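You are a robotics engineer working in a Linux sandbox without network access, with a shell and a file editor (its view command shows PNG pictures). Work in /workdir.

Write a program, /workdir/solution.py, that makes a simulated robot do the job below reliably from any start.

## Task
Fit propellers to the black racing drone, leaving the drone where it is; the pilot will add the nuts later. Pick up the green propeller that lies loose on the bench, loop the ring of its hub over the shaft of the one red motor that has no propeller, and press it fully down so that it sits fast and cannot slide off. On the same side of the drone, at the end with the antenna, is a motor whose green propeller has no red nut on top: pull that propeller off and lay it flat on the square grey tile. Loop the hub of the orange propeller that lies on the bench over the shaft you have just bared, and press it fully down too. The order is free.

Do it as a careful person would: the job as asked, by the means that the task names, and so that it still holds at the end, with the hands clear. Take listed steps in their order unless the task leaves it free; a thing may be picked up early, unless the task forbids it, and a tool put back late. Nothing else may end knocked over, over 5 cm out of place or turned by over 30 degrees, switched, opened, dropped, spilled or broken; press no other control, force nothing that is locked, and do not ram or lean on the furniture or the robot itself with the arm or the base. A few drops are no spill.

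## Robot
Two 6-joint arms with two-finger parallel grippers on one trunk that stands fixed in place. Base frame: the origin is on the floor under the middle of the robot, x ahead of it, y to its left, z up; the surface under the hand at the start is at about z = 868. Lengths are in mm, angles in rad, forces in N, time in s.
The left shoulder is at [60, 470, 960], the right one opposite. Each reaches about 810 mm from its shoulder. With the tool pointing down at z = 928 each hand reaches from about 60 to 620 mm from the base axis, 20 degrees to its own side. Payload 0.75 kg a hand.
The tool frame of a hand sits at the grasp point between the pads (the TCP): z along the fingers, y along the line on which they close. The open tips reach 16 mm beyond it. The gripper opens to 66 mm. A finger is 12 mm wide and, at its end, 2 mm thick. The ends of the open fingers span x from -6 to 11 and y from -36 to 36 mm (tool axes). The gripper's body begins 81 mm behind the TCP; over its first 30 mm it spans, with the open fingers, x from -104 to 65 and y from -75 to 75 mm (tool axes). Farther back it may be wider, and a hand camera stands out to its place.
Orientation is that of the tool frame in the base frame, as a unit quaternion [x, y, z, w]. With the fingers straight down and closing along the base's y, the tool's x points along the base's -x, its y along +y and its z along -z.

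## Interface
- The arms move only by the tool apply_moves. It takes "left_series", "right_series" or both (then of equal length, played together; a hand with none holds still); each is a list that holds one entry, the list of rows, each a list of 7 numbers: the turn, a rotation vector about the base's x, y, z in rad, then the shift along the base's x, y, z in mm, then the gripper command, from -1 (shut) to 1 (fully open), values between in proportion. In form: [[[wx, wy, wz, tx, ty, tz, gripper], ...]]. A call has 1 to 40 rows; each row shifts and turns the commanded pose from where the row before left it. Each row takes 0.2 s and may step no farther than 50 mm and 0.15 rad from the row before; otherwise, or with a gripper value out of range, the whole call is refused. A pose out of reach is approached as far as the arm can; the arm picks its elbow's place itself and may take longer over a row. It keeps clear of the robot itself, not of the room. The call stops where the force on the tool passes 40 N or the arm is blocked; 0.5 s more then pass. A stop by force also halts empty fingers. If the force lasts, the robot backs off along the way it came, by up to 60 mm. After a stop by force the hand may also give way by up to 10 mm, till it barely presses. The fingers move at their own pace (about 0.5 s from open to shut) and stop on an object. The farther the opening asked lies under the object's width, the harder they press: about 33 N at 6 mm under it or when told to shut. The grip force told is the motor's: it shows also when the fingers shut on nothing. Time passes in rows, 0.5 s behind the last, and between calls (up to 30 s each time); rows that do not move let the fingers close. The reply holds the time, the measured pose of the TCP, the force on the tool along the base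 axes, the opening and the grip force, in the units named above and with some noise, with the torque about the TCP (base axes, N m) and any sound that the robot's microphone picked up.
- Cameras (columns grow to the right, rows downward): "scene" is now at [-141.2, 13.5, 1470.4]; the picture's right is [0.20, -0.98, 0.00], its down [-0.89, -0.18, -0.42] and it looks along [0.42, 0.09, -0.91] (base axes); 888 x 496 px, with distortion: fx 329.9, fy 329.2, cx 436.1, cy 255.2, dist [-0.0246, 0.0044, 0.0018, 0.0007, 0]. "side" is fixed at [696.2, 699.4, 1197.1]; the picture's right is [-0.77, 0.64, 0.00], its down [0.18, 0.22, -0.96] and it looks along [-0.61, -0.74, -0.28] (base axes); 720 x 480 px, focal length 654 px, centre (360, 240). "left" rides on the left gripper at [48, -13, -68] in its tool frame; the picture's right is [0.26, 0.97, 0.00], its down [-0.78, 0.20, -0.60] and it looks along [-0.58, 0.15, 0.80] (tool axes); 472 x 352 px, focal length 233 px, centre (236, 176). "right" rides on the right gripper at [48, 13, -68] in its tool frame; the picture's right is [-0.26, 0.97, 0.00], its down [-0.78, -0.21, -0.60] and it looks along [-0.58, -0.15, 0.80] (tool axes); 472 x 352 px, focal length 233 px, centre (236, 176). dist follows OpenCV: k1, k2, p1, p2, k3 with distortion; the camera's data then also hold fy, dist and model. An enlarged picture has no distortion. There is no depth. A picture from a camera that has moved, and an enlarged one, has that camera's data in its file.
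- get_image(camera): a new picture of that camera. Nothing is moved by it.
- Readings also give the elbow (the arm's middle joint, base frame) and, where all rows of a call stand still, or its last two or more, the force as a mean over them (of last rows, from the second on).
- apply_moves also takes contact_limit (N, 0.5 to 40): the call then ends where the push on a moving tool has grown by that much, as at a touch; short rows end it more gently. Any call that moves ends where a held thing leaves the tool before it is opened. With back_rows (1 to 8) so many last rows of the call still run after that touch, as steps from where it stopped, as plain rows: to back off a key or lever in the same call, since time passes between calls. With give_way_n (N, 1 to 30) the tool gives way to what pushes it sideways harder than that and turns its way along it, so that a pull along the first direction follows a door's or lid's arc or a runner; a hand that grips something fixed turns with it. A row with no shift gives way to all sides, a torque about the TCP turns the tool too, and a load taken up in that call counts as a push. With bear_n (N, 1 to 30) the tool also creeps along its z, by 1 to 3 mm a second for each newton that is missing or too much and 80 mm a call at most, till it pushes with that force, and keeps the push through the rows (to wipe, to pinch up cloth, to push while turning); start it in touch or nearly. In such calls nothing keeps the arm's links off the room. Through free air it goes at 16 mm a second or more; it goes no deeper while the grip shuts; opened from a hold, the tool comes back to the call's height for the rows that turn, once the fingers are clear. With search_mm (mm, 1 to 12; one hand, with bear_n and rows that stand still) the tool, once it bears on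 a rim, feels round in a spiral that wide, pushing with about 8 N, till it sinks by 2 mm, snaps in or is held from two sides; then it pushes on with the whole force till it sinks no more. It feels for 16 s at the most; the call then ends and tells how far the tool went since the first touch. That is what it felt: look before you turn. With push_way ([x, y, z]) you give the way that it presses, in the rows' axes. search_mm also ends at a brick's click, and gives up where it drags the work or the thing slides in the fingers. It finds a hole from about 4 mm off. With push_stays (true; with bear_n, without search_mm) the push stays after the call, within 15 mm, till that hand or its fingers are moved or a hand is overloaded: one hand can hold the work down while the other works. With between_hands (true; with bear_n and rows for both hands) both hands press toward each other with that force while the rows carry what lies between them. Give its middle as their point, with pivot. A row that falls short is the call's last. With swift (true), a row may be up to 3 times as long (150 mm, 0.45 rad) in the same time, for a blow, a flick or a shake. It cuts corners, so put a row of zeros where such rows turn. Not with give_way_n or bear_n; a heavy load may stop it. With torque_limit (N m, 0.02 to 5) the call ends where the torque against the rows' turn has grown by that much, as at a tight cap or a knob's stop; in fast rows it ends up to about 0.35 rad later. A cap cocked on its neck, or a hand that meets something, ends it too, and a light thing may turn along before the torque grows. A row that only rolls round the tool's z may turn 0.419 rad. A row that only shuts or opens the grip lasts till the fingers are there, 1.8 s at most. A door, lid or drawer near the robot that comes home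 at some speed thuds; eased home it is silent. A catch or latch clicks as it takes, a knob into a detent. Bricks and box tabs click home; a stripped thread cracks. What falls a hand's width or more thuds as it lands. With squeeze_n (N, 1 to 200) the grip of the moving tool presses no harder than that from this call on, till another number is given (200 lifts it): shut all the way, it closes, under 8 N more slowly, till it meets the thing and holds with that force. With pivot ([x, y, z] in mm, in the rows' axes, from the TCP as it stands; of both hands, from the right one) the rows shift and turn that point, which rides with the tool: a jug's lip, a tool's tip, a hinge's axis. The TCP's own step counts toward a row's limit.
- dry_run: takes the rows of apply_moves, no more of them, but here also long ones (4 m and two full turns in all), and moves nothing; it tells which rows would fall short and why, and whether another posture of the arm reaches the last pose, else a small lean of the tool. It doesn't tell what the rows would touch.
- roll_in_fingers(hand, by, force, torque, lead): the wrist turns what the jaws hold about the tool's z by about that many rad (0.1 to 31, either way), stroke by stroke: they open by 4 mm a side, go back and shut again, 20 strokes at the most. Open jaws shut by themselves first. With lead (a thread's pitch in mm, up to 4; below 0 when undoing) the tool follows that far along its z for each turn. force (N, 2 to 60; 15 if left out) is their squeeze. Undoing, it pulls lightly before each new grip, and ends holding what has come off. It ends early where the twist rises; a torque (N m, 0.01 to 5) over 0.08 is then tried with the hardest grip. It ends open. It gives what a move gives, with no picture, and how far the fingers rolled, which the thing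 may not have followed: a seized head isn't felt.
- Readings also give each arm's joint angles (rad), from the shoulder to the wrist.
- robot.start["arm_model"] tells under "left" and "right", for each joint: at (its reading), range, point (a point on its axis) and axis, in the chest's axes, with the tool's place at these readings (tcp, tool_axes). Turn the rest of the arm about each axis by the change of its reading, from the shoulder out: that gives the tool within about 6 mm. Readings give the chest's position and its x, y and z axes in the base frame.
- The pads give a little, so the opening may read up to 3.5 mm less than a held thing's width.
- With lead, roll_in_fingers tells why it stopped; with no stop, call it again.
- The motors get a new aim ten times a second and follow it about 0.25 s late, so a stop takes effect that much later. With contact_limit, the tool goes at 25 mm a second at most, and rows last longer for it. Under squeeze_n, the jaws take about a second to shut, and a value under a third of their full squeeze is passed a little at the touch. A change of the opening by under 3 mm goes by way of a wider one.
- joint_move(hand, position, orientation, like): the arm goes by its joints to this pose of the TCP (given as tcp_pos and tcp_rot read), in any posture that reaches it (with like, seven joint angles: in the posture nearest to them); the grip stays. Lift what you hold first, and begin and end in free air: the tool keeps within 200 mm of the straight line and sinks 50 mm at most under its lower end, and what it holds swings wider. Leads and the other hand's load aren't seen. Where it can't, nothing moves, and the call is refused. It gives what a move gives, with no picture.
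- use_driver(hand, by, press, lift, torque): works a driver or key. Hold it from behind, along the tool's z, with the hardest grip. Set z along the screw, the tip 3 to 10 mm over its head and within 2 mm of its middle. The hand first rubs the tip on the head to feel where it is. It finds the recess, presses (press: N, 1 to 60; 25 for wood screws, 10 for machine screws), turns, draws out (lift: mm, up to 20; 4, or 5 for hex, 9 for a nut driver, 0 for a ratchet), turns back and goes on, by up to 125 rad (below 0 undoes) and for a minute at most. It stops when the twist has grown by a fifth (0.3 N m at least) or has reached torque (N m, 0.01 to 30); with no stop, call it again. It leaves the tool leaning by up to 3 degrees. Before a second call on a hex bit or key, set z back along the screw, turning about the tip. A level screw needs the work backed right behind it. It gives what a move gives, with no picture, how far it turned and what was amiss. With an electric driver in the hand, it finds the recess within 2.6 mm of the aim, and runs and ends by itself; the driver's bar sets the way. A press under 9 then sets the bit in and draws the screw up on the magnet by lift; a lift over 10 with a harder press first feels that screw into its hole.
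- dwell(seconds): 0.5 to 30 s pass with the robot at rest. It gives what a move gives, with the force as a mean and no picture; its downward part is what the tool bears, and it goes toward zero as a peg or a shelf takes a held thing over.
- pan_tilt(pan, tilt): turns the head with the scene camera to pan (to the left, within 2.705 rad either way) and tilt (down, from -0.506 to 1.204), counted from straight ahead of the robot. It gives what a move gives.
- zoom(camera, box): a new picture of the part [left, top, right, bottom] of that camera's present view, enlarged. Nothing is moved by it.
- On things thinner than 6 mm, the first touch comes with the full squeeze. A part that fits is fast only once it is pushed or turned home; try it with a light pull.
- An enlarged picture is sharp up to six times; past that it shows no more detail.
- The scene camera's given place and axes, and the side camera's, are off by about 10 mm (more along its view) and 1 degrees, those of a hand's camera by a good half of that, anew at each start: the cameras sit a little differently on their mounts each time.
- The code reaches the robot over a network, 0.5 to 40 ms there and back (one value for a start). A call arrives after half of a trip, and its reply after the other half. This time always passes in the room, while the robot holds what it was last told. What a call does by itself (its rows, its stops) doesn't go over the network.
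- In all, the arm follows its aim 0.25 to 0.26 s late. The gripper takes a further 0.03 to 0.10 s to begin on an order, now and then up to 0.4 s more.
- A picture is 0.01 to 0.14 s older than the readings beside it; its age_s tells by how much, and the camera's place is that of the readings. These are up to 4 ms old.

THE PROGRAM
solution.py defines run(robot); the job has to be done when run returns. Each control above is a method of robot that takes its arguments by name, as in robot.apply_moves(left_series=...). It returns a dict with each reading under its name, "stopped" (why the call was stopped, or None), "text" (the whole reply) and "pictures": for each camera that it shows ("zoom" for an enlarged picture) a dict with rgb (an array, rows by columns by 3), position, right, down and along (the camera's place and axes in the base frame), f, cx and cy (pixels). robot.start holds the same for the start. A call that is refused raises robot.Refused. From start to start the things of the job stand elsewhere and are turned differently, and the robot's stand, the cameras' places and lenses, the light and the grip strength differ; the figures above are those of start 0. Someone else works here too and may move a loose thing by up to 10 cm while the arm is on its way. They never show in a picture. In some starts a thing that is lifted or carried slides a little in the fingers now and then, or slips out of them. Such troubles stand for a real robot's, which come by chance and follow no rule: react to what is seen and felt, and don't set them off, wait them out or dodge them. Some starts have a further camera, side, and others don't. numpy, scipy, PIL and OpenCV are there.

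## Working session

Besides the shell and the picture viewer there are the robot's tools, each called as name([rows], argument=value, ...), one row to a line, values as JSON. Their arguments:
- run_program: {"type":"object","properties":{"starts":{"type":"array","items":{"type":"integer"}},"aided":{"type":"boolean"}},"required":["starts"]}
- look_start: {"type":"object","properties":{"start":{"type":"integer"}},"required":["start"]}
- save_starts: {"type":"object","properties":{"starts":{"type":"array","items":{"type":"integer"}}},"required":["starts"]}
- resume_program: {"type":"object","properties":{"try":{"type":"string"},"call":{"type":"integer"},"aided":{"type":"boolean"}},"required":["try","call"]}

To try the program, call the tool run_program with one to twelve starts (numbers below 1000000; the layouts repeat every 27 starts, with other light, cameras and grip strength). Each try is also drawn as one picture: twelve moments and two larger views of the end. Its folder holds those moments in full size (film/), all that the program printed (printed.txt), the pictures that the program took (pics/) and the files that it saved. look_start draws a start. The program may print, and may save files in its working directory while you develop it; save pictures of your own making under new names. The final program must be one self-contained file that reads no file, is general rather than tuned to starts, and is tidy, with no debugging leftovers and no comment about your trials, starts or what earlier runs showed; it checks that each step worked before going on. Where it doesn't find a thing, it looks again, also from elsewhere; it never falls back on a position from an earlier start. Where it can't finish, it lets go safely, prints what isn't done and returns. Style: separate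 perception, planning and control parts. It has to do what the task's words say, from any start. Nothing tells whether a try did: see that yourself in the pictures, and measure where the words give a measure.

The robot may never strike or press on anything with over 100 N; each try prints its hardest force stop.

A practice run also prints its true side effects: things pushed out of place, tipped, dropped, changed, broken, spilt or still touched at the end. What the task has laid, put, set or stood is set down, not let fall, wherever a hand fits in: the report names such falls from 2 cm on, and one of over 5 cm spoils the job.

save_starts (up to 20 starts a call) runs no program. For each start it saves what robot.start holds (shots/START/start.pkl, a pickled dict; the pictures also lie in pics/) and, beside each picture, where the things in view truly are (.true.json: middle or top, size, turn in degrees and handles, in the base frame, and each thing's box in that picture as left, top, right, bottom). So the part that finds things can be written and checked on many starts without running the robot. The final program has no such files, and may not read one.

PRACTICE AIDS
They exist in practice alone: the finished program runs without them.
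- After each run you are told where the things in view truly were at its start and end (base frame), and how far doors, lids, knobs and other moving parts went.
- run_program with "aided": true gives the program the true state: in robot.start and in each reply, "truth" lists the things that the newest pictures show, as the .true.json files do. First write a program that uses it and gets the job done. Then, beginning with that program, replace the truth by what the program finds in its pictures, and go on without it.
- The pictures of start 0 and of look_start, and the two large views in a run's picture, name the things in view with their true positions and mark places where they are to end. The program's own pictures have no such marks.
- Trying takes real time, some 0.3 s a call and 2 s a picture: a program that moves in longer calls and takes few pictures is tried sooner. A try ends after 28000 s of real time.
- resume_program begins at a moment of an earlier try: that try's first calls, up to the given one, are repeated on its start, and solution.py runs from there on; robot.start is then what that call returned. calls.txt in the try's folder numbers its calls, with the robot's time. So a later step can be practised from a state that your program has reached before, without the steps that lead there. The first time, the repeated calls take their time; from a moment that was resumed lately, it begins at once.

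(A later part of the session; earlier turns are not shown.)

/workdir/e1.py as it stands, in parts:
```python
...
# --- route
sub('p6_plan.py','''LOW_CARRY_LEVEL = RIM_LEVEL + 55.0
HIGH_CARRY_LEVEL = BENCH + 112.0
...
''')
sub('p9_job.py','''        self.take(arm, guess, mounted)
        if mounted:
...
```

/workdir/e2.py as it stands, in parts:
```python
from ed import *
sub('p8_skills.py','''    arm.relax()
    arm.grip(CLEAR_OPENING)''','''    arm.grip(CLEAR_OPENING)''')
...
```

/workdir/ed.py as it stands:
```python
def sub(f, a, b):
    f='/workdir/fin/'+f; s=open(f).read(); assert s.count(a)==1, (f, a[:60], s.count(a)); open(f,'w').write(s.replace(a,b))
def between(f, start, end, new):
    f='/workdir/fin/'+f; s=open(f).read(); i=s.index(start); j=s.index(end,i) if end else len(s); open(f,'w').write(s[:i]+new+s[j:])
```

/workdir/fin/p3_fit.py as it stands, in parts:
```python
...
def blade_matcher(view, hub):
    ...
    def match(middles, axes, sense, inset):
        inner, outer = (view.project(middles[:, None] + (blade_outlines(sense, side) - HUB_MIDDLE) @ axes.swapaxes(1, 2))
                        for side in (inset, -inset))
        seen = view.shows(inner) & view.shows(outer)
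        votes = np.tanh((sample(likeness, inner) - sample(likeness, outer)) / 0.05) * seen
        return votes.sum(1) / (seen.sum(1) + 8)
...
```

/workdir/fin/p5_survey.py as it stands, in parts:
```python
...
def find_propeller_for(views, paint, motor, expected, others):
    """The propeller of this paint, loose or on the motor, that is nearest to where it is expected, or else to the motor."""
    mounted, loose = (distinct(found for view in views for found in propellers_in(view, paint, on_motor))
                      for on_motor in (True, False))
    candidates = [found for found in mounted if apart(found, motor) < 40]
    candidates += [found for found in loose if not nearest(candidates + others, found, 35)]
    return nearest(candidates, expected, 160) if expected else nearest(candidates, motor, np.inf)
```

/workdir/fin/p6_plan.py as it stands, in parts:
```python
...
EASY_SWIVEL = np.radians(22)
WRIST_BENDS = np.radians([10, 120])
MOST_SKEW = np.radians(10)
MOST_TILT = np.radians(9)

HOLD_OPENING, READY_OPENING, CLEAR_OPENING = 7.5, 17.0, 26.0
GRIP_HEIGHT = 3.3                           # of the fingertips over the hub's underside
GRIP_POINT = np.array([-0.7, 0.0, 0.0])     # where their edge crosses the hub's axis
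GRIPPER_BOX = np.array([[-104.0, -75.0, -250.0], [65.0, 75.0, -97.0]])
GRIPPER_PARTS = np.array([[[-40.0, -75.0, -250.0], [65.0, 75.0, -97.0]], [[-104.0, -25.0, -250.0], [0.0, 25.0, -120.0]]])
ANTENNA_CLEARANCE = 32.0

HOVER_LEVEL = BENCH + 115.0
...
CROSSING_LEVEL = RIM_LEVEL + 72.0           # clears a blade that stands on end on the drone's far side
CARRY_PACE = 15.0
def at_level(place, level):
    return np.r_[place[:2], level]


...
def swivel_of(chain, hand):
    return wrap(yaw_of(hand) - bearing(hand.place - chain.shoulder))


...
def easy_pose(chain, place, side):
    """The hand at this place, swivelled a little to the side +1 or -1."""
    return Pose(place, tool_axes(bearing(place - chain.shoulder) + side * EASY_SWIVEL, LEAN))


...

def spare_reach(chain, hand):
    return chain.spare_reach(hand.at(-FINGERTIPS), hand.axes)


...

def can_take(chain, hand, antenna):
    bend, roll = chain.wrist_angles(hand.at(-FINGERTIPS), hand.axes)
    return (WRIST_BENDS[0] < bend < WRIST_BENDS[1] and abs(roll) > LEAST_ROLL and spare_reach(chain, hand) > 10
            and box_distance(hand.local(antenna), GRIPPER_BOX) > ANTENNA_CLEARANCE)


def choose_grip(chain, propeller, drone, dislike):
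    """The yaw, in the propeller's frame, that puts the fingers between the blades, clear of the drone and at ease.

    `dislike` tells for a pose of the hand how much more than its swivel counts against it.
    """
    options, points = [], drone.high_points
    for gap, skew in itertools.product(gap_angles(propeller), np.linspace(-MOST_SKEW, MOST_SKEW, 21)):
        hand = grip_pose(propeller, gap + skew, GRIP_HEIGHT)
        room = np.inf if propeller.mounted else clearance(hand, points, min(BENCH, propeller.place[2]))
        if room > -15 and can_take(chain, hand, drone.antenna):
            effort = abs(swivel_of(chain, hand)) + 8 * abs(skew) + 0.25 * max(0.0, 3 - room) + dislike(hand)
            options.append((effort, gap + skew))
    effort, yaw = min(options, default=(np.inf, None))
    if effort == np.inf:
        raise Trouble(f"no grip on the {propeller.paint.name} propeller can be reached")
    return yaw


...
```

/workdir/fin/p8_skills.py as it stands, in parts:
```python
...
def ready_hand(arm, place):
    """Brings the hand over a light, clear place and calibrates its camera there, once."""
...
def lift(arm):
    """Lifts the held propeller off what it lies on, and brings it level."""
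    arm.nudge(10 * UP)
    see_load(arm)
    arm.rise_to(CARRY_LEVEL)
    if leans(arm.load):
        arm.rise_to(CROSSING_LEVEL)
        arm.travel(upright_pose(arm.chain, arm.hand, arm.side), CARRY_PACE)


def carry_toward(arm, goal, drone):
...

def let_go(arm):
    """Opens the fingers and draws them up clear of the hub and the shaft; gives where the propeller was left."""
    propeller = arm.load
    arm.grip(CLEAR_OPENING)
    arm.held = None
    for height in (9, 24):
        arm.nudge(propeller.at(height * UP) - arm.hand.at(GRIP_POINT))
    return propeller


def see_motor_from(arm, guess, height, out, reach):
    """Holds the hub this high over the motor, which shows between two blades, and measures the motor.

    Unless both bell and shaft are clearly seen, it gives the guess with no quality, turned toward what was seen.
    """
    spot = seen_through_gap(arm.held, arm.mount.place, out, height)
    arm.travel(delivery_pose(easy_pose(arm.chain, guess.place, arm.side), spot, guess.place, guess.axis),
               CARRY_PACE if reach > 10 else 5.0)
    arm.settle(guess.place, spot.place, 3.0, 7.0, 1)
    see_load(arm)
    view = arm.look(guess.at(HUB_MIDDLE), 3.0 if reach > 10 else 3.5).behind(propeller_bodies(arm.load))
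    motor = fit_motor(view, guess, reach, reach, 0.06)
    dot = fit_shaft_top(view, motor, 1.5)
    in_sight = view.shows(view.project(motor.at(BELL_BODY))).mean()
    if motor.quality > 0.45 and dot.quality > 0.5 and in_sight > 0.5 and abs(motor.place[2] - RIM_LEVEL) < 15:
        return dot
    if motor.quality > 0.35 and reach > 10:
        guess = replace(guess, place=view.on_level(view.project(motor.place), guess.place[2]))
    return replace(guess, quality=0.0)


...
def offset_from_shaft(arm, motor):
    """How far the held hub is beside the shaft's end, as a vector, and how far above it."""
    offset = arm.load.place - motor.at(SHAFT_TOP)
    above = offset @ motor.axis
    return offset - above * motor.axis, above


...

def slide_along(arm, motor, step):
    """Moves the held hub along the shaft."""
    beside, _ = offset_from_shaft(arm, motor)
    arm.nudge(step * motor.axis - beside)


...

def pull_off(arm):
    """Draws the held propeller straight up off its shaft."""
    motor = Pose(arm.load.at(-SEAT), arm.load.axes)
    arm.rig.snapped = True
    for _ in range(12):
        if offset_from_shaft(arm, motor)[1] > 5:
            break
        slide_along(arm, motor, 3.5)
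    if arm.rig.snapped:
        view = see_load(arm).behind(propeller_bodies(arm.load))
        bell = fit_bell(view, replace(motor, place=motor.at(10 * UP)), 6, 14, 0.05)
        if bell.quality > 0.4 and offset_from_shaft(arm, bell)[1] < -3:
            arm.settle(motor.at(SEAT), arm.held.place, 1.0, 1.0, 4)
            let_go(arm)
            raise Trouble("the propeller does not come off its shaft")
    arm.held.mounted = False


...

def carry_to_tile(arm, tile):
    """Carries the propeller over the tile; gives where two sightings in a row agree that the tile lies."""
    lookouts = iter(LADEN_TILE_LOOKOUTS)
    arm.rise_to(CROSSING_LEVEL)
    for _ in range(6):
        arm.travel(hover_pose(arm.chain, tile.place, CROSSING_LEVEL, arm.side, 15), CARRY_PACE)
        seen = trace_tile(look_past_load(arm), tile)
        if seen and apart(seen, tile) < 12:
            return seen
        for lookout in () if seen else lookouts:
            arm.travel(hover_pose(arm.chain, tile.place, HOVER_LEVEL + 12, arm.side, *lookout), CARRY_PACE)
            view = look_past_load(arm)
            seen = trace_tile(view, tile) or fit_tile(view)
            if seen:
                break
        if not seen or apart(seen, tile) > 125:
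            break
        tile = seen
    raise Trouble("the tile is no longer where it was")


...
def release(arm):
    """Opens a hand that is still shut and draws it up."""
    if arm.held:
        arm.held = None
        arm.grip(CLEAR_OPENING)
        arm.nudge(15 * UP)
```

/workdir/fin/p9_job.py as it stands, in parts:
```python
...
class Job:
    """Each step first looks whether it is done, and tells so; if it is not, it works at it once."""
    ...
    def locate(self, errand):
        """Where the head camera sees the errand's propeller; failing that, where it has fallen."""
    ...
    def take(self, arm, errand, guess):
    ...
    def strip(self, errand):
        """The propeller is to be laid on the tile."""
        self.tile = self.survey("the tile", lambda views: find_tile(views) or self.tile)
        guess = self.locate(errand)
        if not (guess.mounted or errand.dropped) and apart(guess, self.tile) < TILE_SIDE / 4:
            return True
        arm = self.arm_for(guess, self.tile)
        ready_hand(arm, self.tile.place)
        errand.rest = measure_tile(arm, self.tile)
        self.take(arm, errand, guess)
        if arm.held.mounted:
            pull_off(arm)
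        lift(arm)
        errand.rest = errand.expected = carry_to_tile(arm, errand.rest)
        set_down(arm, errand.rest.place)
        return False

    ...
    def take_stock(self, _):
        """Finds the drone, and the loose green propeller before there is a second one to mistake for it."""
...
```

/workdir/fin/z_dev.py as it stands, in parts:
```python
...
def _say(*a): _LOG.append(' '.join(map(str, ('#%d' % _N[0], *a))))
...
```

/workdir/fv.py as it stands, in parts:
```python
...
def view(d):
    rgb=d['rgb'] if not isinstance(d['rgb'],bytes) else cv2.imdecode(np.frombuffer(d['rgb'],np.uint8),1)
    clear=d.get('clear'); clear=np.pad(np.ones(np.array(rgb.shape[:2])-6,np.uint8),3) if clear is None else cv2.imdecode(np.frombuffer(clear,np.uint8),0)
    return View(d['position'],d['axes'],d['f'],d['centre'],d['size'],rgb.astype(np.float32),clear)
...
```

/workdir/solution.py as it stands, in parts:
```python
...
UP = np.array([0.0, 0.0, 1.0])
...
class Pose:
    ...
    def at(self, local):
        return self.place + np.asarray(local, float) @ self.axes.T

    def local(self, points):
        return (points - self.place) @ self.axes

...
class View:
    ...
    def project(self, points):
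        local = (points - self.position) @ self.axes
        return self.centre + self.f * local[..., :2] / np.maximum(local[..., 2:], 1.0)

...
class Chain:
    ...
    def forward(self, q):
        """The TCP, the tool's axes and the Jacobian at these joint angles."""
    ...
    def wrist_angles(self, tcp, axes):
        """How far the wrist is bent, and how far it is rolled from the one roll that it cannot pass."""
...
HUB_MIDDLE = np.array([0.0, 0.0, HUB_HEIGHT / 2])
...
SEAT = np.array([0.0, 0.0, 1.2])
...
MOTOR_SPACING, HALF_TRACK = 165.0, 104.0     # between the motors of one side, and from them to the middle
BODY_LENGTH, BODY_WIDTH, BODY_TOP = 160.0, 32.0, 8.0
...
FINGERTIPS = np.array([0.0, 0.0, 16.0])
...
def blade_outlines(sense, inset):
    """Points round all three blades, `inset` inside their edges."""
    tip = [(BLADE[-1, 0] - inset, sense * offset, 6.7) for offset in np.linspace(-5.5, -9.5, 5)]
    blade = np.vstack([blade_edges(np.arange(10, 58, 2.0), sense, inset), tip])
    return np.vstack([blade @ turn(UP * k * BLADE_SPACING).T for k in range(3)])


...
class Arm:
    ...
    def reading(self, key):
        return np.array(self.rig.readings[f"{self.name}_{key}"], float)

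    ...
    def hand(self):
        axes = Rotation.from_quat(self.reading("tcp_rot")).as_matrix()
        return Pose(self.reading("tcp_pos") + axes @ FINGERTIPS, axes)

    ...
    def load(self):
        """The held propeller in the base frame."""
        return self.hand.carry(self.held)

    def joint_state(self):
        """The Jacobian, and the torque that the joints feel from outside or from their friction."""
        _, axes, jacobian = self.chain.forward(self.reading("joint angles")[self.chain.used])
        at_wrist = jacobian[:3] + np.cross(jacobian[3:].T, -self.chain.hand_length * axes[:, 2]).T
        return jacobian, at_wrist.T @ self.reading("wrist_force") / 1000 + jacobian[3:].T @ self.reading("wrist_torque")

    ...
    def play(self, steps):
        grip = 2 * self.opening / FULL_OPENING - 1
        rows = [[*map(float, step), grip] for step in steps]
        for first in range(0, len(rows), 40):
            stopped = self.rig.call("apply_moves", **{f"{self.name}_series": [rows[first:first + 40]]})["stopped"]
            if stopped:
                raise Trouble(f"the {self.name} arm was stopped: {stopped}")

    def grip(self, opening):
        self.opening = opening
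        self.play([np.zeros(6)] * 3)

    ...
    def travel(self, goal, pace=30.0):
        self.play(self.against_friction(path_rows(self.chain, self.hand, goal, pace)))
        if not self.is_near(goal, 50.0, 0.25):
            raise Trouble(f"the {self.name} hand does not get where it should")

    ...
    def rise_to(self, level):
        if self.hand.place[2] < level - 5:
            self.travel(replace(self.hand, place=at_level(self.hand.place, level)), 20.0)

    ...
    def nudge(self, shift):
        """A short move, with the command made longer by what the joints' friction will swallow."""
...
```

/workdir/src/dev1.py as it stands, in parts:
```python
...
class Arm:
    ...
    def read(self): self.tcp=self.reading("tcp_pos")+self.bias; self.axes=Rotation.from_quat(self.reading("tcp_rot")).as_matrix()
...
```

```bash
cd /workdir && cp -r fin fin_v4 && python - <<'E'
from ed import *
sub('p6_plan.py','''WRIST_BENDS = np.radians([10, 120])
''','''WRIST_BENDS, EASY_BEND = np.radians([10, 120]), np.radians(20)
''')
sub('p6_plan.py','''def spare_reach(chain, hand):''','''def stops_across(start, goal, drone):
    """Stops that take a load over the drone's middle, clear of the antenna, and on well inside the bench's edge."""
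    if (start - drone.middle) @ drone.across > -BODY_WIDTH or (goal - drone.middle) @ drone.across < HALF_TRACK:
        return []
    beyond = drone.middle + 0.4 * (goal - drone.middle) + [55.0, 0.0, 0.0]
    return [at_level(stop, CROSSING_LEVEL) for stop in (drone.middle, beyond)]


def spare_reach(chain, hand):''')
sub('p6_plan.py','''def can_take(chain, hand, antenna):''','''def strain(chain, hand):
    """How awkward a pose is for the arm: far swivelled, or with the wrist nearly straight."""
    bend = chain.wrist_angles(hand.at(-FINGERTIPS), hand.axes)[0]
    return abs(swivel_of(chain, hand)) + 6 * max(0.0, EASY_BEND - bend)


def can_take(chain, hand, antenna):''')
sub('p6_plan.py','''effort = abs(swivel_of(chain, hand)) + 8''','''effort = strain(chain, hand) + 8''')
sub('p6_plan.py','''how much more than its swivel counts''','''how much more than its strain counts''')
sub('p8_skills.py','''def carry_to_tile(arm, tile):''','''def carry_to_tile(arm, tile, drone):''')
sub('p8_skills.py','''    arm.rise_to(CROSSING_LEVEL)
    for _ in range(6):''','''    arm.rise_to(CROSSING_LEVEL)
    for stop in stops_across(arm.load.place, tile.place, drone):
        arm.travel(easy_pose(arm.chain, stop, arm.side), CARRY_PACE)
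    for _ in range(6):''')
sub('p9_job.py','''carry_to_tile(arm, errand.rest)''','''carry_to_tile(arm, errand.rest, self.drone)''')
E
cat > expD.py <<'E'

def _relax(arm, down):
    jacobian, torque = arm.joint_state()
    _, axes, _ = arm.chain.forward(arm.reading("joint angles")[arm.chain.used])
    want = jacobian[:3].T @ np.array([0, 0, down]) / 1000
    step = np.roll(jacobian @ ((torque - want) / arm.STIFFNESS), 3)
    f0 = arm.reading('wrist_force'); p0 = arm.hand.place
    arm.play([step / 3] * 3 + [np.zeros(6)] * 2)
    _say('  relax', step[3:].round(1), np.degrees(step[:3]).round(1), 'F', f0, '->', arm.reading('wrist_force'), 'moved', (arm.hand.place - p0).round(1))
def _press(arm, motor):
    for _ in range(14):
        snapped = arm.rig.snapped
        to_go = motor.local(arm.load.place)[2] - SEAT[2]
        if snapped or to_go < 2.0: arm.nudge((-1.5 if snapped else -2.5) * motor.axis)
        else: slide_along(arm, motor, -2.5)
        if snapped or to_go < -4.0: break
def _letgo2(arm):
    propeller = arm.load
    arm.grip(18.0); arm.held = None
    arm.nudge(propeller.at(7 * UP) - arm.hand.at(GRIP_POINT))
    arm.grip(CLEAR_OPENING)
    for height in (12, 24):
        arm.nudge(propeller.at(height * UP) - arm.hand.at(GRIP_POINT))
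_RES = []
def _exp(robot):
    job = Job(robot); job.take_stock(None); e = job.errands[0]; arm = job.rig.arms[1]
    ready_hand(arm, job.errands[1].expected.place)
    guess = job.locate(e)
    for k in range(VARS[1]):
        v = VARS[0][k % len(VARS[0])]
        try:
            job.take(arm, e, guess)
            motor = Pose(arm.load.at(-SEAT), arm.load.axes)
            for _ in range(6):
                if motor.local(arm.load.place)[2] > 8: break
                slide_along(arm, motor, 3.5)
            job.rig.snapped = False
            _say('VARIANT', v)
            (press_home if v == 0 else _press)(arm, motor)
            s = job.rig.snapped
            if v in (1, 3): _relax(arm, 3.0)
            r = job.rig.snapped
            (let_go if v in (0, 1) else _letgo2)(arm)
            arm.rise_to(HOVER_LEVEL)
            _RES.append((v, int(s), int(r), int(job.rig.snapped)))
        except Trouble as t:
            release(arm)
    print(_RES)
VARS = ((0, 1, 2, 3), 12)
_run = _exp
E
./mk.sh && cat expD.py >> solution.py
```

```text
1901 solution.py
```

run_program(starts=[0,20,16], aided=true)

```text
start 0: the program ran to its end; ended at 1589 s after 959 calls; force stops 0; side effects: none; picture: runs/036_start0/film.png
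truly, at the start (base frame, mm): front left motor middle [183.0, 89.0, 889.0], turned to -0.0 degrees (shut 0.0, open 360.0); rear left propeller middle [310.0, -25.0, 901.0], turned -90.0 degrees; fireproof tile middle [299.0, 375.0, 871.0], turned -90.0 degrees; rear left motor middle [298.0, -30.0, 889.0], turned to -0.0 degrees (shut 0.0, open 360.0); drone antenna middle [404.0, 41.0, 940.0], turned -135.0 degrees; racing drone middle [321.0, 99.0, 887.0], turned -135.0 degrees; drone battery socket middle [396.0, 11.0, 889.0], turned to -0.0 degrees (shut 0.0, open 25.0); front right propeller nut middle [357.0, 244.0, 905.0], turned -85.0 degrees; front right propeller middle [350.0, 255.0, 899.0], turned -85.0 degrees; rear right propeller nut middle [448.0, 112.0, 908.0], turned -90.0 degrees; front right motor middle [345.0, 239.0, 890.0], turned to -0.0 degrees (shut 0.0, open 360.0); rear right propeller middle [447.0, 98.0, 901.0], turned -90.0 degrees; front left propeller middle [305.0, -172.0, 873.0], turned -30.0 degrees; rear right motor middle [448.0, 112.0, 889.0], turned to -0.0 degrees (shut 0.0, open 360.0); anticlockwise spare propeller middle [339.0, -285.0, 873.0], turned -90.0 degrees; plywood strip middle [452.0, -133.0, 877.0], turned -117.0 degrees
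truly, at the end (base frame, mm): front left motor middle [184.0, 134.0, 889.0], turned to -0.0 degrees (shut 0.0, open 360.0); rear left propeller middle [290.0, 13.0, 901.0], turned -51.0 degrees; fireproof tile middle [299.0, 375.0, 871.0], turned -90.0 degrees; rear left motor middle [284.0, 2.0, 889.0], turned to 41.7 degrees (shut 0.0, open 360.0); drone antenna middle [397.0, 60.0, 940.0], turned -141.0 degrees; drone battery socket middle [386.0, 32.0, 889.0], turned to -0.3 degrees (shut 0.0, open 25.0); racing drone middle [322.0, 128.0, 887.0], turned -141.0 degrees; front left propeller middle [305.0, -172.0, 873.0], turned -30.0 degrees; rear right propeller nut middle [449.0, 126.0, 908.0], turned -97.0 degrees; rear right propeller middle [446.0, 112.0, 901.0], turned -97.0 degrees; front right propeller nut middle [375.0, 267.0, 905.0], turned -92.0 degrees; rear right motor middle [449.0, 126.0, 889.0], turned to -0.4 degrees (shut 0.0, open 360.0); front right propeller middle [369.0, 280.0, 899.0], turned -92.0 degrees; plywood strip middle [452.0, -133.0, 877.0], turned -117.0 degrees; front right motor middle [363.0, 264.0, 890.0], turned to 0.0 degrees (shut 0.0, open 360.0); tape wad middle [485.0, 152.0, 871.0], turned -90.0 degrees
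truly, parts that move: front left motor turns from 0 (shut) to 360 (open) degrees: -0 at the start, -0 to -0 on the way, -0 at the end; rear left motor turns from 0 (shut) to 360 (open) degrees: -0 at the start, -7.8 to 48.6 on the way, 41.7 at the end; drone battery socket turns from 0 (shut) to 25 (open) degrees: -0 at the start, -0.3 to -0 on the way, -0.3 at the end; front right motor turns from 0 (shut) to 360 (open) degrees: -0 at the start, -0 to -0 on the way, 0 at the end; rear right motor turns from 0 (shut) to 360 (open) degrees: -0 at the start, -0.5 to -0 on the way, -0.4 at the end; tape measure hook slides from 0 (shut) to 50 (open) mm: -0 at the start, -0 to -0 on the way, -0 at the end
[(0, 1, 1, 1), (1, 1, 1, 1), (2, 1, 1, 1), (3, 1, 1, 1), (0, 1, 1, 1), (1, 1, 1, 1), (2, 1, 1, 1), (3, 1, 1, 1), (0, 1, 1, 0), (1, 1, 1, 0), (2, 1, 1, 1), (3, 1, 1, 1)]
END t=1589 calls 959 cpu 69
#83 heard: pop; #92 heard: snap; #200 heard: pop; #207 heard: snap; #270 heard: pop; #276 heard: snap; #338 heard: pop; #346 heard: snap; #383 heard: pop; #393 heard: snap; #490 heard: pop; #497 heard: snap; #570 heard: pop; #578 heard: snap

start 20: the program ran to its end; ended at 1643 s after 991 calls; force stops 0; side effects: none; picture: runs/036_start20/film.png
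truly, at the start (base frame, mm): front left motor middle [183.0, 89.0, 889.0], turned to -0.0 degrees (shut 0.0, open 360.0); rear left propeller middle [310.0, -25.0, 901.0], turned -90.0 degrees; fireproof tile middle [299.0, 375.0, 871.0], turned -90.0 degrees; rear left motor middle [298.0, -30.0, 889.0], turned to -0.0 degrees (shut 0.0, open 360.0); drone antenna middle [404.0, 41.0, 940.0], turned -135.0 degrees; racing drone middle [321.0, 99.0, 887.0], turned -135.0 degrees; front right propeller nut middle [357.0, 244.0, 905.0], turned -85.0 degrees; front right propeller middle [350.0, 255.0, 899.0], turned -85.0 degrees; rear right propeller nut middle [448.0, 112.0, 908.0], turned -90.0 degrees; front right motor middle [345.0, 239.0, 890.0], turned to -0.0 degrees (shut 0.0, open 360.0); rear right propeller middle [447.0, 98.0, 901.0], turned -90.0 degrees; rear right motor middle [448.0, 112.0, 889.0], turned to -0.0 degrees (shut 0.0, open 360.0); drone battery socket middle [396.0, 11.0, 889.0], turned to -0.0 degrees (shut 0.0, open 25.0); tape wad middle [485.0, 152.0, 871.0], turned -90.0 degrees; front left propeller middle [305.0, -172.0, 873.0], turned -30.0 degrees; sanding sponge middle [528.0, 216.0, 881.0]
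truly, at the end (base frame, mm): front left motor middle [189.0, 119.0, 889.0], turned to -0.0 degrees (shut 0.0, open 360.0); rear left propeller middle [312.0, 6.0, 901.0], turned -76.0 degrees; fireproof tile middle [299.0, 375.0, 871.0], turned -90.0 degrees; rear left motor middle [302.0, -1.0, 889.0], turned to 18.4 degrees (shut 0.0, open 360.0); drone antenna middle [409.0, 68.0, 940.0], turned -136.0 degrees; drone battery socket middle [400.0, 38.0, 889.0], turned to -0.3 degrees (shut 0.0, open 25.0); racing drone middle [327.0, 127.0, 887.0], turned -136.0 degrees; front left propeller middle [305.0, -172.0, 873.0], turned -30.0 degrees; plywood strip middle [452.0, -133.0, 877.0], turned -117.0 degrees; rear right propeller nut middle [454.0, 139.0, 908.0], turned -91.0 degrees; rear right propeller middle [452.0, 124.0, 901.0], turned -91.0 degrees; front right propeller nut middle [365.0, 272.0, 905.0], turned -86.0 degrees; front right propeller middle [358.0, 283.0, 899.0], turned -86.0 degrees; rear right motor middle [454.0, 139.0, 889.0], turned to -0.3 degrees (shut 0.0, open 360.0); front right motor middle [353.0, 267.0, 890.0], turned to -0.0 degrees (shut 0.0, open 360.0); tape wad middle [485.0, 152.0, 871.0], turned -90.0 degrees
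truly, parts that move: front left motor turns from 0 (shut) to 360 (open) degrees: -0 at the start, -0 to -0 on the way, -0 at the end; rear left motor turns from 0 (shut) to 360 (open) degrees: -0 at the start, -6.8 to 20.1 on the way, 18.4 at the end; front right motor turns from 0 (shut) to 360 (open) degrees: -0 at the start, -0 to -0 on the way, -0 at the end; rear right motor turns from 0 (shut) to 360 (open) degrees: -0 at the start, -0.3 to -0 on the way, -0.3 at the end; drone battery socket turns from 0 (shut) to 25 (open) degrees: -0 at the start, -0.3 to -0 on the way, -0.3 at the end; tape measure hook slides from 0 (shut) to 50 (open) mm: -0 at the start, -0 to -0 on the way, -0 at the end
[(0, 1, 1, 1), (1, 1, 1, 1), (2, 1, 1, 1), (3, 1, 1, 1), (0, 1, 1, 1), (1, 1, 1, 1), (2, 1, 1, 1), (3, 1, 1, 1), (0, 1, 1, 1), (1, 1, 1, 1), (2, 1, 1, 1), (3, 1, 1, 1)]
END t=1643 calls 991 cpu 71
#81 heard: pop; #91 heard: snap; #166 heard: pop; #174 heard: snap; #239 heard: pop; #246 heard: snap; #298 heard: pop; #306 heard: snap; #374 heard: pop; #384 heard: snap; #448 heard: pop; #458 heard: snap; #521 heard: pop; #530 heard: snap

start 16: the program ran to its end; ended at 1174 s after 742 calls; force stops 0; side effects: none; picture: runs/036_start16/film.png
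truly, at the start (base frame, mm): front left motor middle [183.0, 89.0, 889.0], turned to -0.0 degrees (shut 0.0, open 360.0); rear left propeller middle [310.0, -25.0, 901.0], turned -90.0 degrees; fireproof tile middle [299.0, 375.0, 871.0], turned -90.0 degrees; rear left motor middle [298.0, -30.0, 889.0], turned to -0.0 degrees (shut 0.0, open 360.0); drone antenna middle [404.0, 41.0, 940.0], turned -135.0 degrees; racing drone middle [321.0, 99.0, 887.0], turned -135.0 degrees; front left propeller middle [305.0, -172.0, 873.0], turned -30.0 degrees; drone battery socket middle [396.0, 11.0, 889.0], turned to -0.0 degrees (shut 0.0, open 25.0); rear right propeller nut middle [448.0, 112.0, 908.0], turned -90.0 degrees; front right propeller nut middle [357.0, 244.0, 905.0], turned -85.0 degrees; front right propeller middle [350.0, 255.0, 899.0], turned -85.0 degrees; rear right propeller middle [447.0, 98.0, 901.0], turned -90.0 degrees; front right motor middle [345.0, 239.0, 890.0], turned to -0.0 degrees (shut 0.0, open 360.0); rear right motor middle [448.0, 112.0, 889.0], turned to -0.0 degrees (shut 0.0, open 360.0); plywood strip middle [452.0, -133.0, 877.0], turned -117.0 degrees; anticlockwise spare propeller middle [339.0, -285.0, 873.0], turned -90.0 degrees
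truly, at the end (base frame, mm): front left motor middle [186.0, 123.0, 889.0], turned to 0.0 degrees (shut 0.0, open 360.0); rear left propeller middle [304.0, 8.0, 901.0], turned -67.0 degrees; fireproof tile middle [299.0, 375.0, 871.0], turned -90.0 degrees; rear left motor middle [296.0, -1.0, 889.0], turned to 32.8 degrees (shut 0.0, open 360.0); drone antenna middle [404.0, 65.0, 940.0], turned -137.0 degrees; drone battery socket middle [395.0, 36.0, 889.0], turned to -0.3 degrees (shut 0.0, open 25.0); racing drone middle [324.0, 127.0, 887.0], turned -137.0 degrees; front left propeller middle [305.0, -172.0, 873.0], turned -30.0 degrees; plywood strip middle [452.0, -133.0, 877.0], turned -117.0 degrees; rear right propeller nut middle [452.0, 135.0, 908.0], turned -93.0 degrees; rear right propeller middle [450.0, 120.0, 901.0], turned -93.0 degrees; front right propeller nut middle [367.0, 270.0, 905.0], turned -88.0 degrees; rear right motor middle [452.0, 135.0, 889.0], turned to 0.0 degrees (shut 0.0, open 360.0); front right propeller middle [360.0, 282.0, 899.0], turned -88.0 degrees; front right motor middle [355.0, 266.0, 890.0], turned to -0.0 degrees (shut 0.0, open 360.0); tape wad middle [485.0, 152.0, 871.0], turned -90.0 degrees
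truly, parts that move: front left motor turns from 0 (shut) to 360 (open) degrees: -0 at the start, -0 to -0 on the way, 0 at the end; rear left motor turns from 0 (shut) to 360 (open) degrees: -0 at the start, -9.1 to 32.8 on the way, 32.8 at the end; drone battery socket turns from 0 (shut) to 25 (open) degrees: -0 at the start, -0.3 to -0 on the way, -0.3 at the end; front right motor turns from 0 (shut) to 360 (open) degrees: -0 at the start, -0 to -0 on the way, -0 at the end; rear right motor turns from 0 (shut) to 360 (open) degrees: -0 at the start, -0 to 0.2 on the way, 0 at the end; tape measure hook slides from 0 (shut) to 50 (open) mm: -0 at the start, -0 to -0 on the way, -0 at the end
[(0, 1, 1, 1), (1, 1, 1, 1), (2, 1, 1, 1), (3, 1, 1, 1), (0, 1, 1, 1), (1, 1, 1, 1), (2, 1, 1, 1), (3, 1, 1, 1), (0, 1, 1, 1), (1, 1, 1, 1), (2, 1, 1, 1), (3, 1, 1, 1)]
END t=1174 calls 742 cpu 58
#75 heard: pop; #84 heard: snap; #134 heard: pop; #142 heard: snap; #185 heard: pop; #194 heard: snap; #247 heard: pop; #253 heard: snap; #304 heard: pop; #314 heard: snap; #364 heard: pop; #372 heard: snap; #423 heard: pop; #431 heard: snap
```

```bash
cd /workdir && for s in 0 16; do echo == $s; awk '/VARIANT/{p=1} /FIND_PROPELLER/{p=0} p' runs/036_start$s/log.txt | grep -vE "travel|hub \[" | cut -c1-130 | awk '/VARIANT/{print; n=0; next} /heard: snap/{n=1} n' | sed 's/  */ /g' | cut -c1-120| head -75; done
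```

```text
== 0
#85 VARIANT 0
#92 heard: snap
#92 nudge [ 0.2 -0.3 -2.5] got [ 1.1 1.1 -0.3] F [-0.5 0.5 10.1]
#93 nudge [-0.9 -1.3 -1.5] got [ 0. -0. -0.1] F [3.1 3.4 4.6]
#93 LET_GO t=145 front left mot [184. 90. 889.] rear left prop [312. -24. 901.] rear left moto [300. -28. 889.] front le
#94 grip 26.0 26.0 0.1
#95 nudge [-0.2 0.4 4.6] got [-2.9 -3.5 -0.5] F [-0.9 -5.2 -4.6]
#96 nudge [ 2.6 4. 20.1] got [ 3.2 4.8 20.3] F [ 0.2 1.2 -9.4]
#202 VARIANT 1
#207 heard: snap
#207 nudge [ 0. -0. -2.5] got [ 0.3 0.6 -1. ] F [1.1 1.7 9.4]
#208 nudge [ 0. -0. -1.5] got [ 0.1 0. -0.1] F [0.1 0.2 8. ]
#209 relax [ 0. -0. 4.4] [ 0.1 -0.5 0.5] F [0.1 0.2 8. ] -> [-1.2 -4.4 0.9] moved [-0. -0.3 -0. ]
#209 LET_GO t=339 front left mot [185. 93. 889.] rear left prop [312. -21. 901.] rear left moto [301. -25. 889.] front l
#210 grip 26.0 26.0 0.0
#211 nudge [-0.3 0.1 4.6] got [-1.3 -1.7 2.6] F [-3.7 -4.3 -6. ]
#212 nudge [ 0.7 2. 17. ] got [ 2. 1.9 14.7] F [ 0.7 1.3 -8.7]
#272 VARIANT 2
#276 heard: snap
#276 nudge [ 0.6 -0.6 -2.5] got [-0.6 0.6 -2. ] F [ 0.7 -0.1 5.2]
#277 nudge [ 0. -0. -1.5] got [ 0.4 0.6 -0.8] F [ 0.3 -0.3 7.8]
#278 grip 18.0 18.2 0.6
#279 nudge [-0.3 0.2 2.5] got [-1.1 -0.5 -0.3] F [-2.9 -5.5 0.4]
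#280 grip 26.0 25.8 0.2
#281 nudge [0.6 0.9 7.7] got [1. 0.4 8.5] F [-3.4 -4.1 -5.7]
#282 nudge [-0.7 0.6 11.2] got [ 1.2 0.7 10.4] F [ 1.9 3. -8.1]
#340 VARIANT 3
#346 heard: snap
#346 nudge [ 0. -0. -2.5] got [ 0.3 -0.4 -1.3] F [ 1.3 -0.7 7.6]
#347 nudge [ 0. -0. -1.5] got [0.1 0.1 0. ] F [ 0. -1.6 7.8]
#348 relax [ 1.1 -0.8 4.9] [ 0.1 -0.6 0.4] F [ 0. -1.6 7.8] -> [-0.4 -1.5 2. ] moved [ 0.1 -0. -0. ]
#349 grip 18.0 17.9 0.1
#350 nudge [-0.3 0.6 3. ] got [-0.4 -0.4 1.8] F [-5.2 -8.5 -2.3]
#351 grip 26.0 26.0 0.0
#352 nudge [0.2 1.2 6.1] got [1.4 3. 9.3] F [-5.2 -5.9 -3.9]
#353 nudge [-1.4 -1.8 8.8] got [-0.7 -1.5 8.7] F [ 0.6 2.1 -9.6]
#387 VARIANT 0
#393 heard: snap
#393 nudge [ 0.7 -1. -2.5] got [ 0.6 -0.2 -2.1] F [-1.2 0.4 7.1]
#394 nudge [ 0.1 -0.8 -1.5] got [ 0.4 0.5 -0.1] F [0. 2.1 8.7]
#394 LET_GO t=641 front left mot [185. 104. 889.] rear left prop [308. -11. 901.] rear left moto [298. -17. 889.] front 
#395 grip 26.0 26.0 0.0
#396 nudge [-0.1 0.8 4.6] got [-0.7 -2.9 -0.3] F [-5.5 -8.3 -2.8]
#397 nudge [ 0.7 3.9 19.9] got [ 2. 3.5 19.2] F [ 1.9 0.9 -9.1]
#492 VARIANT 1
#497 heard: snap
#497 nudge [ 0. -0. -2.5] got [ 0.1 0.2 -2. ] F [ 1.6 -0.3 7.8]
#498 nudge [ 0. -0. -1.5] got [0.2 0.4 0. ] F [ 1. -0.2 9. ]
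#499 relax [ 1.4 -0.3 6.6] [ 0.3 -0.8 0.5] F [ 1. -0.2 9. ] -> [-5.4 -5.8 -0.8] moved [-0.3 -0.3 -0. ]
#499 LET_GO t=814 front left mot [185. 108. 889.] rear left prop [307. -6. 901.] rear left moto [297. -14. 889.] front l
#500 grip 26.0 25.8 0.1
#501 nudge [-0.2 0.7 4.5] got [ 0.6 -0. 3.7] F [-2.8 -6.5 -4.7]
#502 nudge [-1.1 0.9 15.8] got [-0.4 0.9 14. ] F [ 1.5 1.4 -9.1]
#572 VARIANT 2
#578 heard: snap
#578 nudge [ 0. -0. -2.5] got [ 0.4 0.5 -1.3] F [2.2 2.5 8.2]
#579 nudge [ 0. -0. -1.5] got [ 0.1 0.3 -0.1] F [-0.1 -1.5 8.5]
#580 grip 18.0 18.2 0.1
#581 nudge [0.4 0.7 2.8] got [-0.2 -1.3 -0.3] F [ -7.8 -12.2 -0.4]
#582 grip 26.0 26.3 0.0
#583 nudge [1.3 2.7 8.3] got [2.1 3.1 6.5] F [ -6.2 -10.2 -2.8]
#584 nudge [-1. -0.5 13.7] got [-0. 0.3 12.7] F [ 1.2 1.3 -10.1]
#639 VARIANT 3
#645 heard: snap
#645 nudge [ 0. -0. -2.5] got [ 0.2 1.2 -0.5] F [4.1 2.8 8.8]
#646 nudge [ 0. -0. -1.5] got [0.1 0.4 0. ] F [2.4 0.8 9.1]
#647 relax [ 3.2 -0.8 7.1] [ 0.4 -1. 0.3] F [2.4 0.8 9.1] -> [-1.6 -1.3 0.9] moved [-0. -0. -0.]
#648 grip 18.0 18.2 0.1
#649 nudge [0. 0.7 2.9] got [-0.4 -0.9 1.3] F [-6.6 -9.2 -3.3]
#650 grip 26.0 26.3 0.0
#651 nudge [0.8 1.9 6.6] got [2.6 1.8 5.8] F [-4.9 -6.9 -4.3]
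#652 nudge [-2.1 0.1 12.7] got [ 0.2 -0.3 10.9] F [-0.3 1.9 -9.7]
#708 VARIANT 0
#714 heard: snap
#714 nudge [ 1.3 -1.6 -2.5] got [ 0.8 -1.2 -1.9] F [1.8 5. 6.8]
== 16
#77 VARIANT 0
#84 heard: snap
#84 nudge [ 0.6 -1.2 -2.6] got [ 0.9 -0.2 -1.2] F [0.7 1.1 8. ]
#85 nudge [-0.3 -1. -1.5] got [ 0.2 0.2 -0.1] F [0.8 1.8 9. ]
#85 LET_GO t=124 front left mot [184. 90. 889.] rear left prop [310. -25. 901.] rear left moto [299. -29. 889.] front le
#86 grip 26.0 26.2 0.1
#87 nudge [0.8 1. 6. ] got [ 0.9 -0.5 4.8] F [ -7. -10.5 -3.7]
#88 nudge [ 1.4 0.9 16.1] got [ 2. -0.5 14.4] F [-0.9 0.6 -9.7]
#136 VARIANT 1
#142 heard: snap
#142 nudge [-0.2 0. -2.5] got [ 0.5 0.8 -2. ] F [3. 1.5 9.5]
#143 nudge [-0.1 0. -1.5] got [0. 0.2 0. ] F [ 0.9 -3.1 8.7]
#144 relax [ 2.9 -1.7 6.1] [ 0.2 -0.6 0.1] F [ 0.9 -3.1 8.7] -> [-2.5 -3.1 -0.1] moved [-0.2 -0.8 0.1]
#144 LET_GO t=219 front left mot [184. 93. 889.] rear left prop [309. -21. 902.] rear left moto [298. -27. 889.] front l
#145 grip 26.0 26.2 0.0
#146 nudge [0.2 0.9 5.7] got [-0.5 -0.7 4.1] F [-2.7 -6.7 -5.8]
#147 nudge [ 1.8 1.4 16.5] got [ 2.6 1.7 15.3] F [ 0.9 2.9 -8.6]
#188 VARIANT 2
#194 heard: snap
#194 nudge [-0.1 0.1 -2.5] got [ 0.5 0.7 -2.1] F [0.5 0.9 8.4]
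#195 nudge [-0.1 0.1 -1.5] got [0.2 0.5 0.2] F [ 0.7 -2.2 9.2]
#196 grip 18.0 18.4 1.0
#197 nudge [0.7 0.3 4.1] got [-0.8 -0.8 2.2] F [ -8.5 -11.5 -1.6]
#198 grip 26.0 25.9 0.1
#199 nudge [1.1 0.7 6.7] got [ 1.8 -0.2 6.8] F [-2.8 -3.9 -6.6]
#200 nudge [-0.3 0.3 11.9] got [-0.1 0.1 9.3] F [ -0.4 0.6 -10.8]
#248 VARIANT 3
#253 heard: snap
#253 nudge [-0.1 0.1 -2.5] got [-0.8 1. -1.5] F [1.9 3.3 7.4]
#254 nudge [-0.1 0.1 -1.5] got [ 0. 0.1 -0.1] F [ 0.2 -1. 7.9]
#255 relax [ 0.8 -0.5 4.9] [ 0.1 -0.6 0.4] F [ 0.2 -1. 7.9] -> [-1.4 -2.4 1.4] moved [-0. -0. 0.1]
#256 grip 18.0 18.1 0.4
#257 nudge [1.8 0.4 3.2] got [ 1. -0.5 1.4] F [ -8.2 -11.2 -2.2]
#258 grip 26.0 26.2 0.0
#259 nudge [0.6 0.7 6.5] got [0.8 0.1 6.5] F [-5. -6.6 -6.5]
#260 nudge [ 0.2 0. 12. ] got [ 1.2 -0.1 11.1] F [ -0.9 -0.8 -10.6]
#308 VARIANT 0
#314 heard: snap
#314 nudge [ 1.1 -1.2 -2.6] got [ 1.7 0.6 -0.2] F [ 2.2 4.2 12.8]
#315 nudge [-0.6 -1.8 -1.6] got [-0.1 -0.2 0. ] F [ 4. 11.1 5.4]
#315 LET_GO t=489 front left mot [185. 102. 889.] rear left prop [309. -14. 901.] rear left moto [297. -19. 889.] front 
#316 grip 26.0 26.2 0.1
#317 nudge [0.1 4. 8. ] got [1.5 3.2 8.9] F [ -6.3 -10.8 -2. ]
#318 nudge [-1. -0.1 14. ] got [-1.7 0.1 10.9] F [ 1.2 0.2 -9. ]
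#366 VARIANT 1
#372 heard: snap
#372 nudge [-0.2 0.1 -2.5] got [ 0.4 0.8 -0.5] F [1.6 0.1 9.8]
#373 nudge [-0.1 0.1 -1.5] got [ 0.2 0.3 -0.1] F [1.6 0. 9.4]
#374 relax [ 2.3 -0.6 7. ] [ 0.3 -0.8 0.3] F [1.6 0. 9.4] -> [-5.8 -7.6 -0.1] moved [-0.3 -0.8 0.1]
#374 LET_GO t=584 front left mot [185. 106. 889.] rear left prop [309. -11. 901.] rear left moto [297. -16. 889.] front 
#375 grip 26.0 26.2 0.1
#376 nudge [-0.8 0.5 5.1] got [-0.5 -0.7 3.8] F [-4.5 -6.5 -6.2]
#377 nudge [ 0.6 0.4 16.2] got [ 0.3 0.6 15.4] F [ -0.7 -1.1 -10.2]
#425 VARIANT 2
#431 heard: snap
#431 nudge [-0.1 0.1 -2.5] got [ 0.6 0.7 -0.5] F [3. 1.4 7.8]
#432 nudge [-0.1 0.1 -1.5] got [0.1 0.5 0. ] F [ 1.2 -0.1 8.8]
#433 grip 18.0 18.6 2.0
#434 nudge [0.4 0.3 3.7] got [-0.9 -1.7 1.1] F [ -9.8 -13.3 -1.2]
#435 grip 26.0 26.2 0.0
#436 nudge [1.3 1.4 7.3] got [2.1 0.4 6.7] F [-6.8 -9.3 -4. ]
#437 nudge [-0.3 0.4 12.5] got [ 1.3 0.5 11.6] F [-1.6 -0.6 -9.5]
#482 VARIANT 3
#488 heard: snap
#488 nudge [-0.6 -0.2 -2.5] got [-1.3 0.6 -2.5] F [2.8 2.8 5. ]
#489 nudge [-0.1 0.1 -1.5] got [-0. 0.7 -0.5] F [2. 2.6 7.9]
#490 relax [ 0.4 -0.1 3.7] [ 0. -0.6 0.5] F [2. 2.6 7.9] -> [ 0.6 -2.3 3.6] moved [ 0.2 -0.3 -0.2]
#491 grip 18.0 18.1 0.3
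#492 nudge [1.3 0.3 3.2] got [-0.8 -0.9 0.8] F [ -8.3 -11. -3.3]
#493 grip 26.0 26.2 0.1
#494 nudge [1.7 0.6 7.1] got [ 1.8 -0.5 6.3] F [-4.2 -6.4 -6.1]
#495 nudge [ 0.5 0.4 12.8] got [ 1.7 -0.2 10.8] F [ -1.3 0.9 -10.4]
#544 VARIANT 0
#552 heard: snap
#552 nudge [-0.5 -0.3 -2.5] got [-0. 1.4 -0.2] F [3.4 2.1 9.3]
```

```bash
cd /workdir && python - <<'E'
from ed import *
between('p8_skills.py','def let_go(arm):','def see_motor_from','''def let_go(arm):
    """Frees the hub and draws the fingers up clear of it and the shaft; gives where the propeller was left.

    The fingers open wide only once they have stopped bearing down, since they would ride up the blades.
    """
    propeller = arm.load
    for opening, heights in ((FREE_OPENING, (7,)), (CLEAR_OPENING, (12, 24))):
        arm.grip(opening)
        arm.held = None
        for height in heights:
            arm.nudge(propeller.at(height * UP) - arm.hand.at(GRIP_POINT))
    return propeller


''')
between('p8_skills.py','def slide_along(','def pull_off','''def over_seat(arm, motor):
    return motor.local(arm.load.place)[2] - SEAT[2]


def slide_along(arm, motor, step):
    """Moves the held hub along the shaft; near the seat the shaft alone guides it."""
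    beside, _ = offset_from_shaft(arm, motor)
    arm.nudge(step * motor.axis - beside * (step > 0 or over_seat(arm, motor) > 2))


def press_down(arm, motor):
    """Presses the hub down the shaft until it snaps on or sinks no more."""
    heights = [over_seat(arm, motor)]
    while not arm.rig.snapped and heights[-1] > -7 and len(heights) < 16:
        slide_along(arm, motor, -2.5)
        heights.append(over_seat(arm, motor))
        if len(heights) > 4 and heights[-5] - heights[-1] < 0.8:
            break


def press_home(arm, motor):
    """Presses the hub on until it is heard to snap, and a little more; a hub that stays silent is eased up again."""
    for pulls in (0, 5, 5):
        start = over_seat(arm, motor)
        for _ in range(pulls):
            if over_seat(arm, motor) < min(start + 4, 8):
                slide_along(arm, motor, 3.0)
        press_down(arm, motor)
        if arm.rig.snapped:
            arm.nudge(-1.5 * motor.axis)
            return


''')
sub('p6_plan.py','HOLD_OPENING, READY_OPENING, CLEAR_OPENING = 7.5, 17.0, 26.0','HOLD_OPENING, READY_OPENING, FREE_OPENING, CLEAR_OPENING = 7.5, 17.0, 18.0, 26.0')
E
awk 'length>120{print FILENAME": "FNR": "length}' fin/p*.py; python -m pyflakes fin/p1_geom.py 2>&1 | head -2
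```

```text
fin/p3_fit.py: 184: 121
fin/p5_survey.py: 138: 124
fin/p6_plan.py: 20: 121
python3.13: No module named pyflakes
```

```bash
cd /workdir && python - <<'E'
from ed import *
sub('p3_fit.py','''        inner, outer = (view.project(middles[:, None] + (blade_outlines(sense, side) - HUB_MIDDLE) @ axes.swapaxes(1, 2))
                        for side in (inset, -inset))
''','''        outlines = (blade_outlines(sense, side) - HUB_MIDDLE for side in (inset, -inset))
        inner, outer = (view.project(middles[:, None] + points @ axes.swapaxes(1, 2)) for points in outlines)
''')
sub('p5_survey.py','"""The propeller of this paint, loose or on the motor, that is nearest to where it is expected, or else to the motor."""','"""The propeller of this paint, loose or on the motor, nearest to where it is expected, or else to the motor."""')
sub('p6_plan.py','''GRIPPER_PARTS = np.array([[[-40.0, -75.0, -250.0], [65.0, 75.0, -97.0]], [[-104.0, -25.0, -250.0], [0.0, 25.0, -120.0]]])''','''GRIPPER_PARTS = np.array([[[-40.0, -75.0, -250.0], [65.0, 75.0, -97.0]],
                          [[-104.0, -25.0, -250.0], [0.0, 25.0, -120.0]]])''')
E
cat > lint.py <<'E'
import ast, re, sys
s=open('solution.py').read(); t=ast.parse(s)
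names=set()
for n in ast.walk(t):
    if isinstance(n,(ast.FunctionDef,ast.ClassDef)): names.add(n.name)
    elif isinstance(n,ast.Name) and isinstance(n.ctx,ast.Store): names.add(n.id)
    elif isinstance(n,ast.Attribute) and isinstance(n.ctx,ast.Store): names.add(n.attr)
    elif isinstance(n,ast.alias): names.add(n.asname or n.name)
    elif isinstance(n,ast.arg): names.add(n.arg)
for n in sorted(names):
    if len(re.findall(r'\b'+re.escape(n)+r'\b',s))<2: print('unused',n)
for f in ast.walk(t):
    if isinstance(f,ast.FunctionDef):
        used={n.id for n in ast.walk(f) if isinstance(n,ast.Name) and isinstance(n.ctx,ast.Load)}
        for n in [a.arg for a in f.args.args]+[n.id for n in ast.walk(f) if isinstance(n,ast.Name) and isinstance(n.ctx,ast.Store)]:
            if n not in used and n not in('self','_','cls'): print('local',f.name,n)
for i,l in enumerate(s.splitlines(),1):
    if len(l)>120: print('long',i)
E
./mk.sh final && python lint.py
cat > expE.py <<'E'

_pd0 = press_down; _CNT = [0]
def press_down(arm, motor):
    _pd0(arm, motor); _CNT[0] += 1
    if _CNT[0] in (1, 3) and arm.rig.snapped:
        arm.rig.snapped = False; _say('TROUBLE test: snap hidden'); _pd0(arm, motor)
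E
./mk.sh && cat expE.py >> solution.py
```

```text
1841 solution.py
unused limits
1923 solution.py
```

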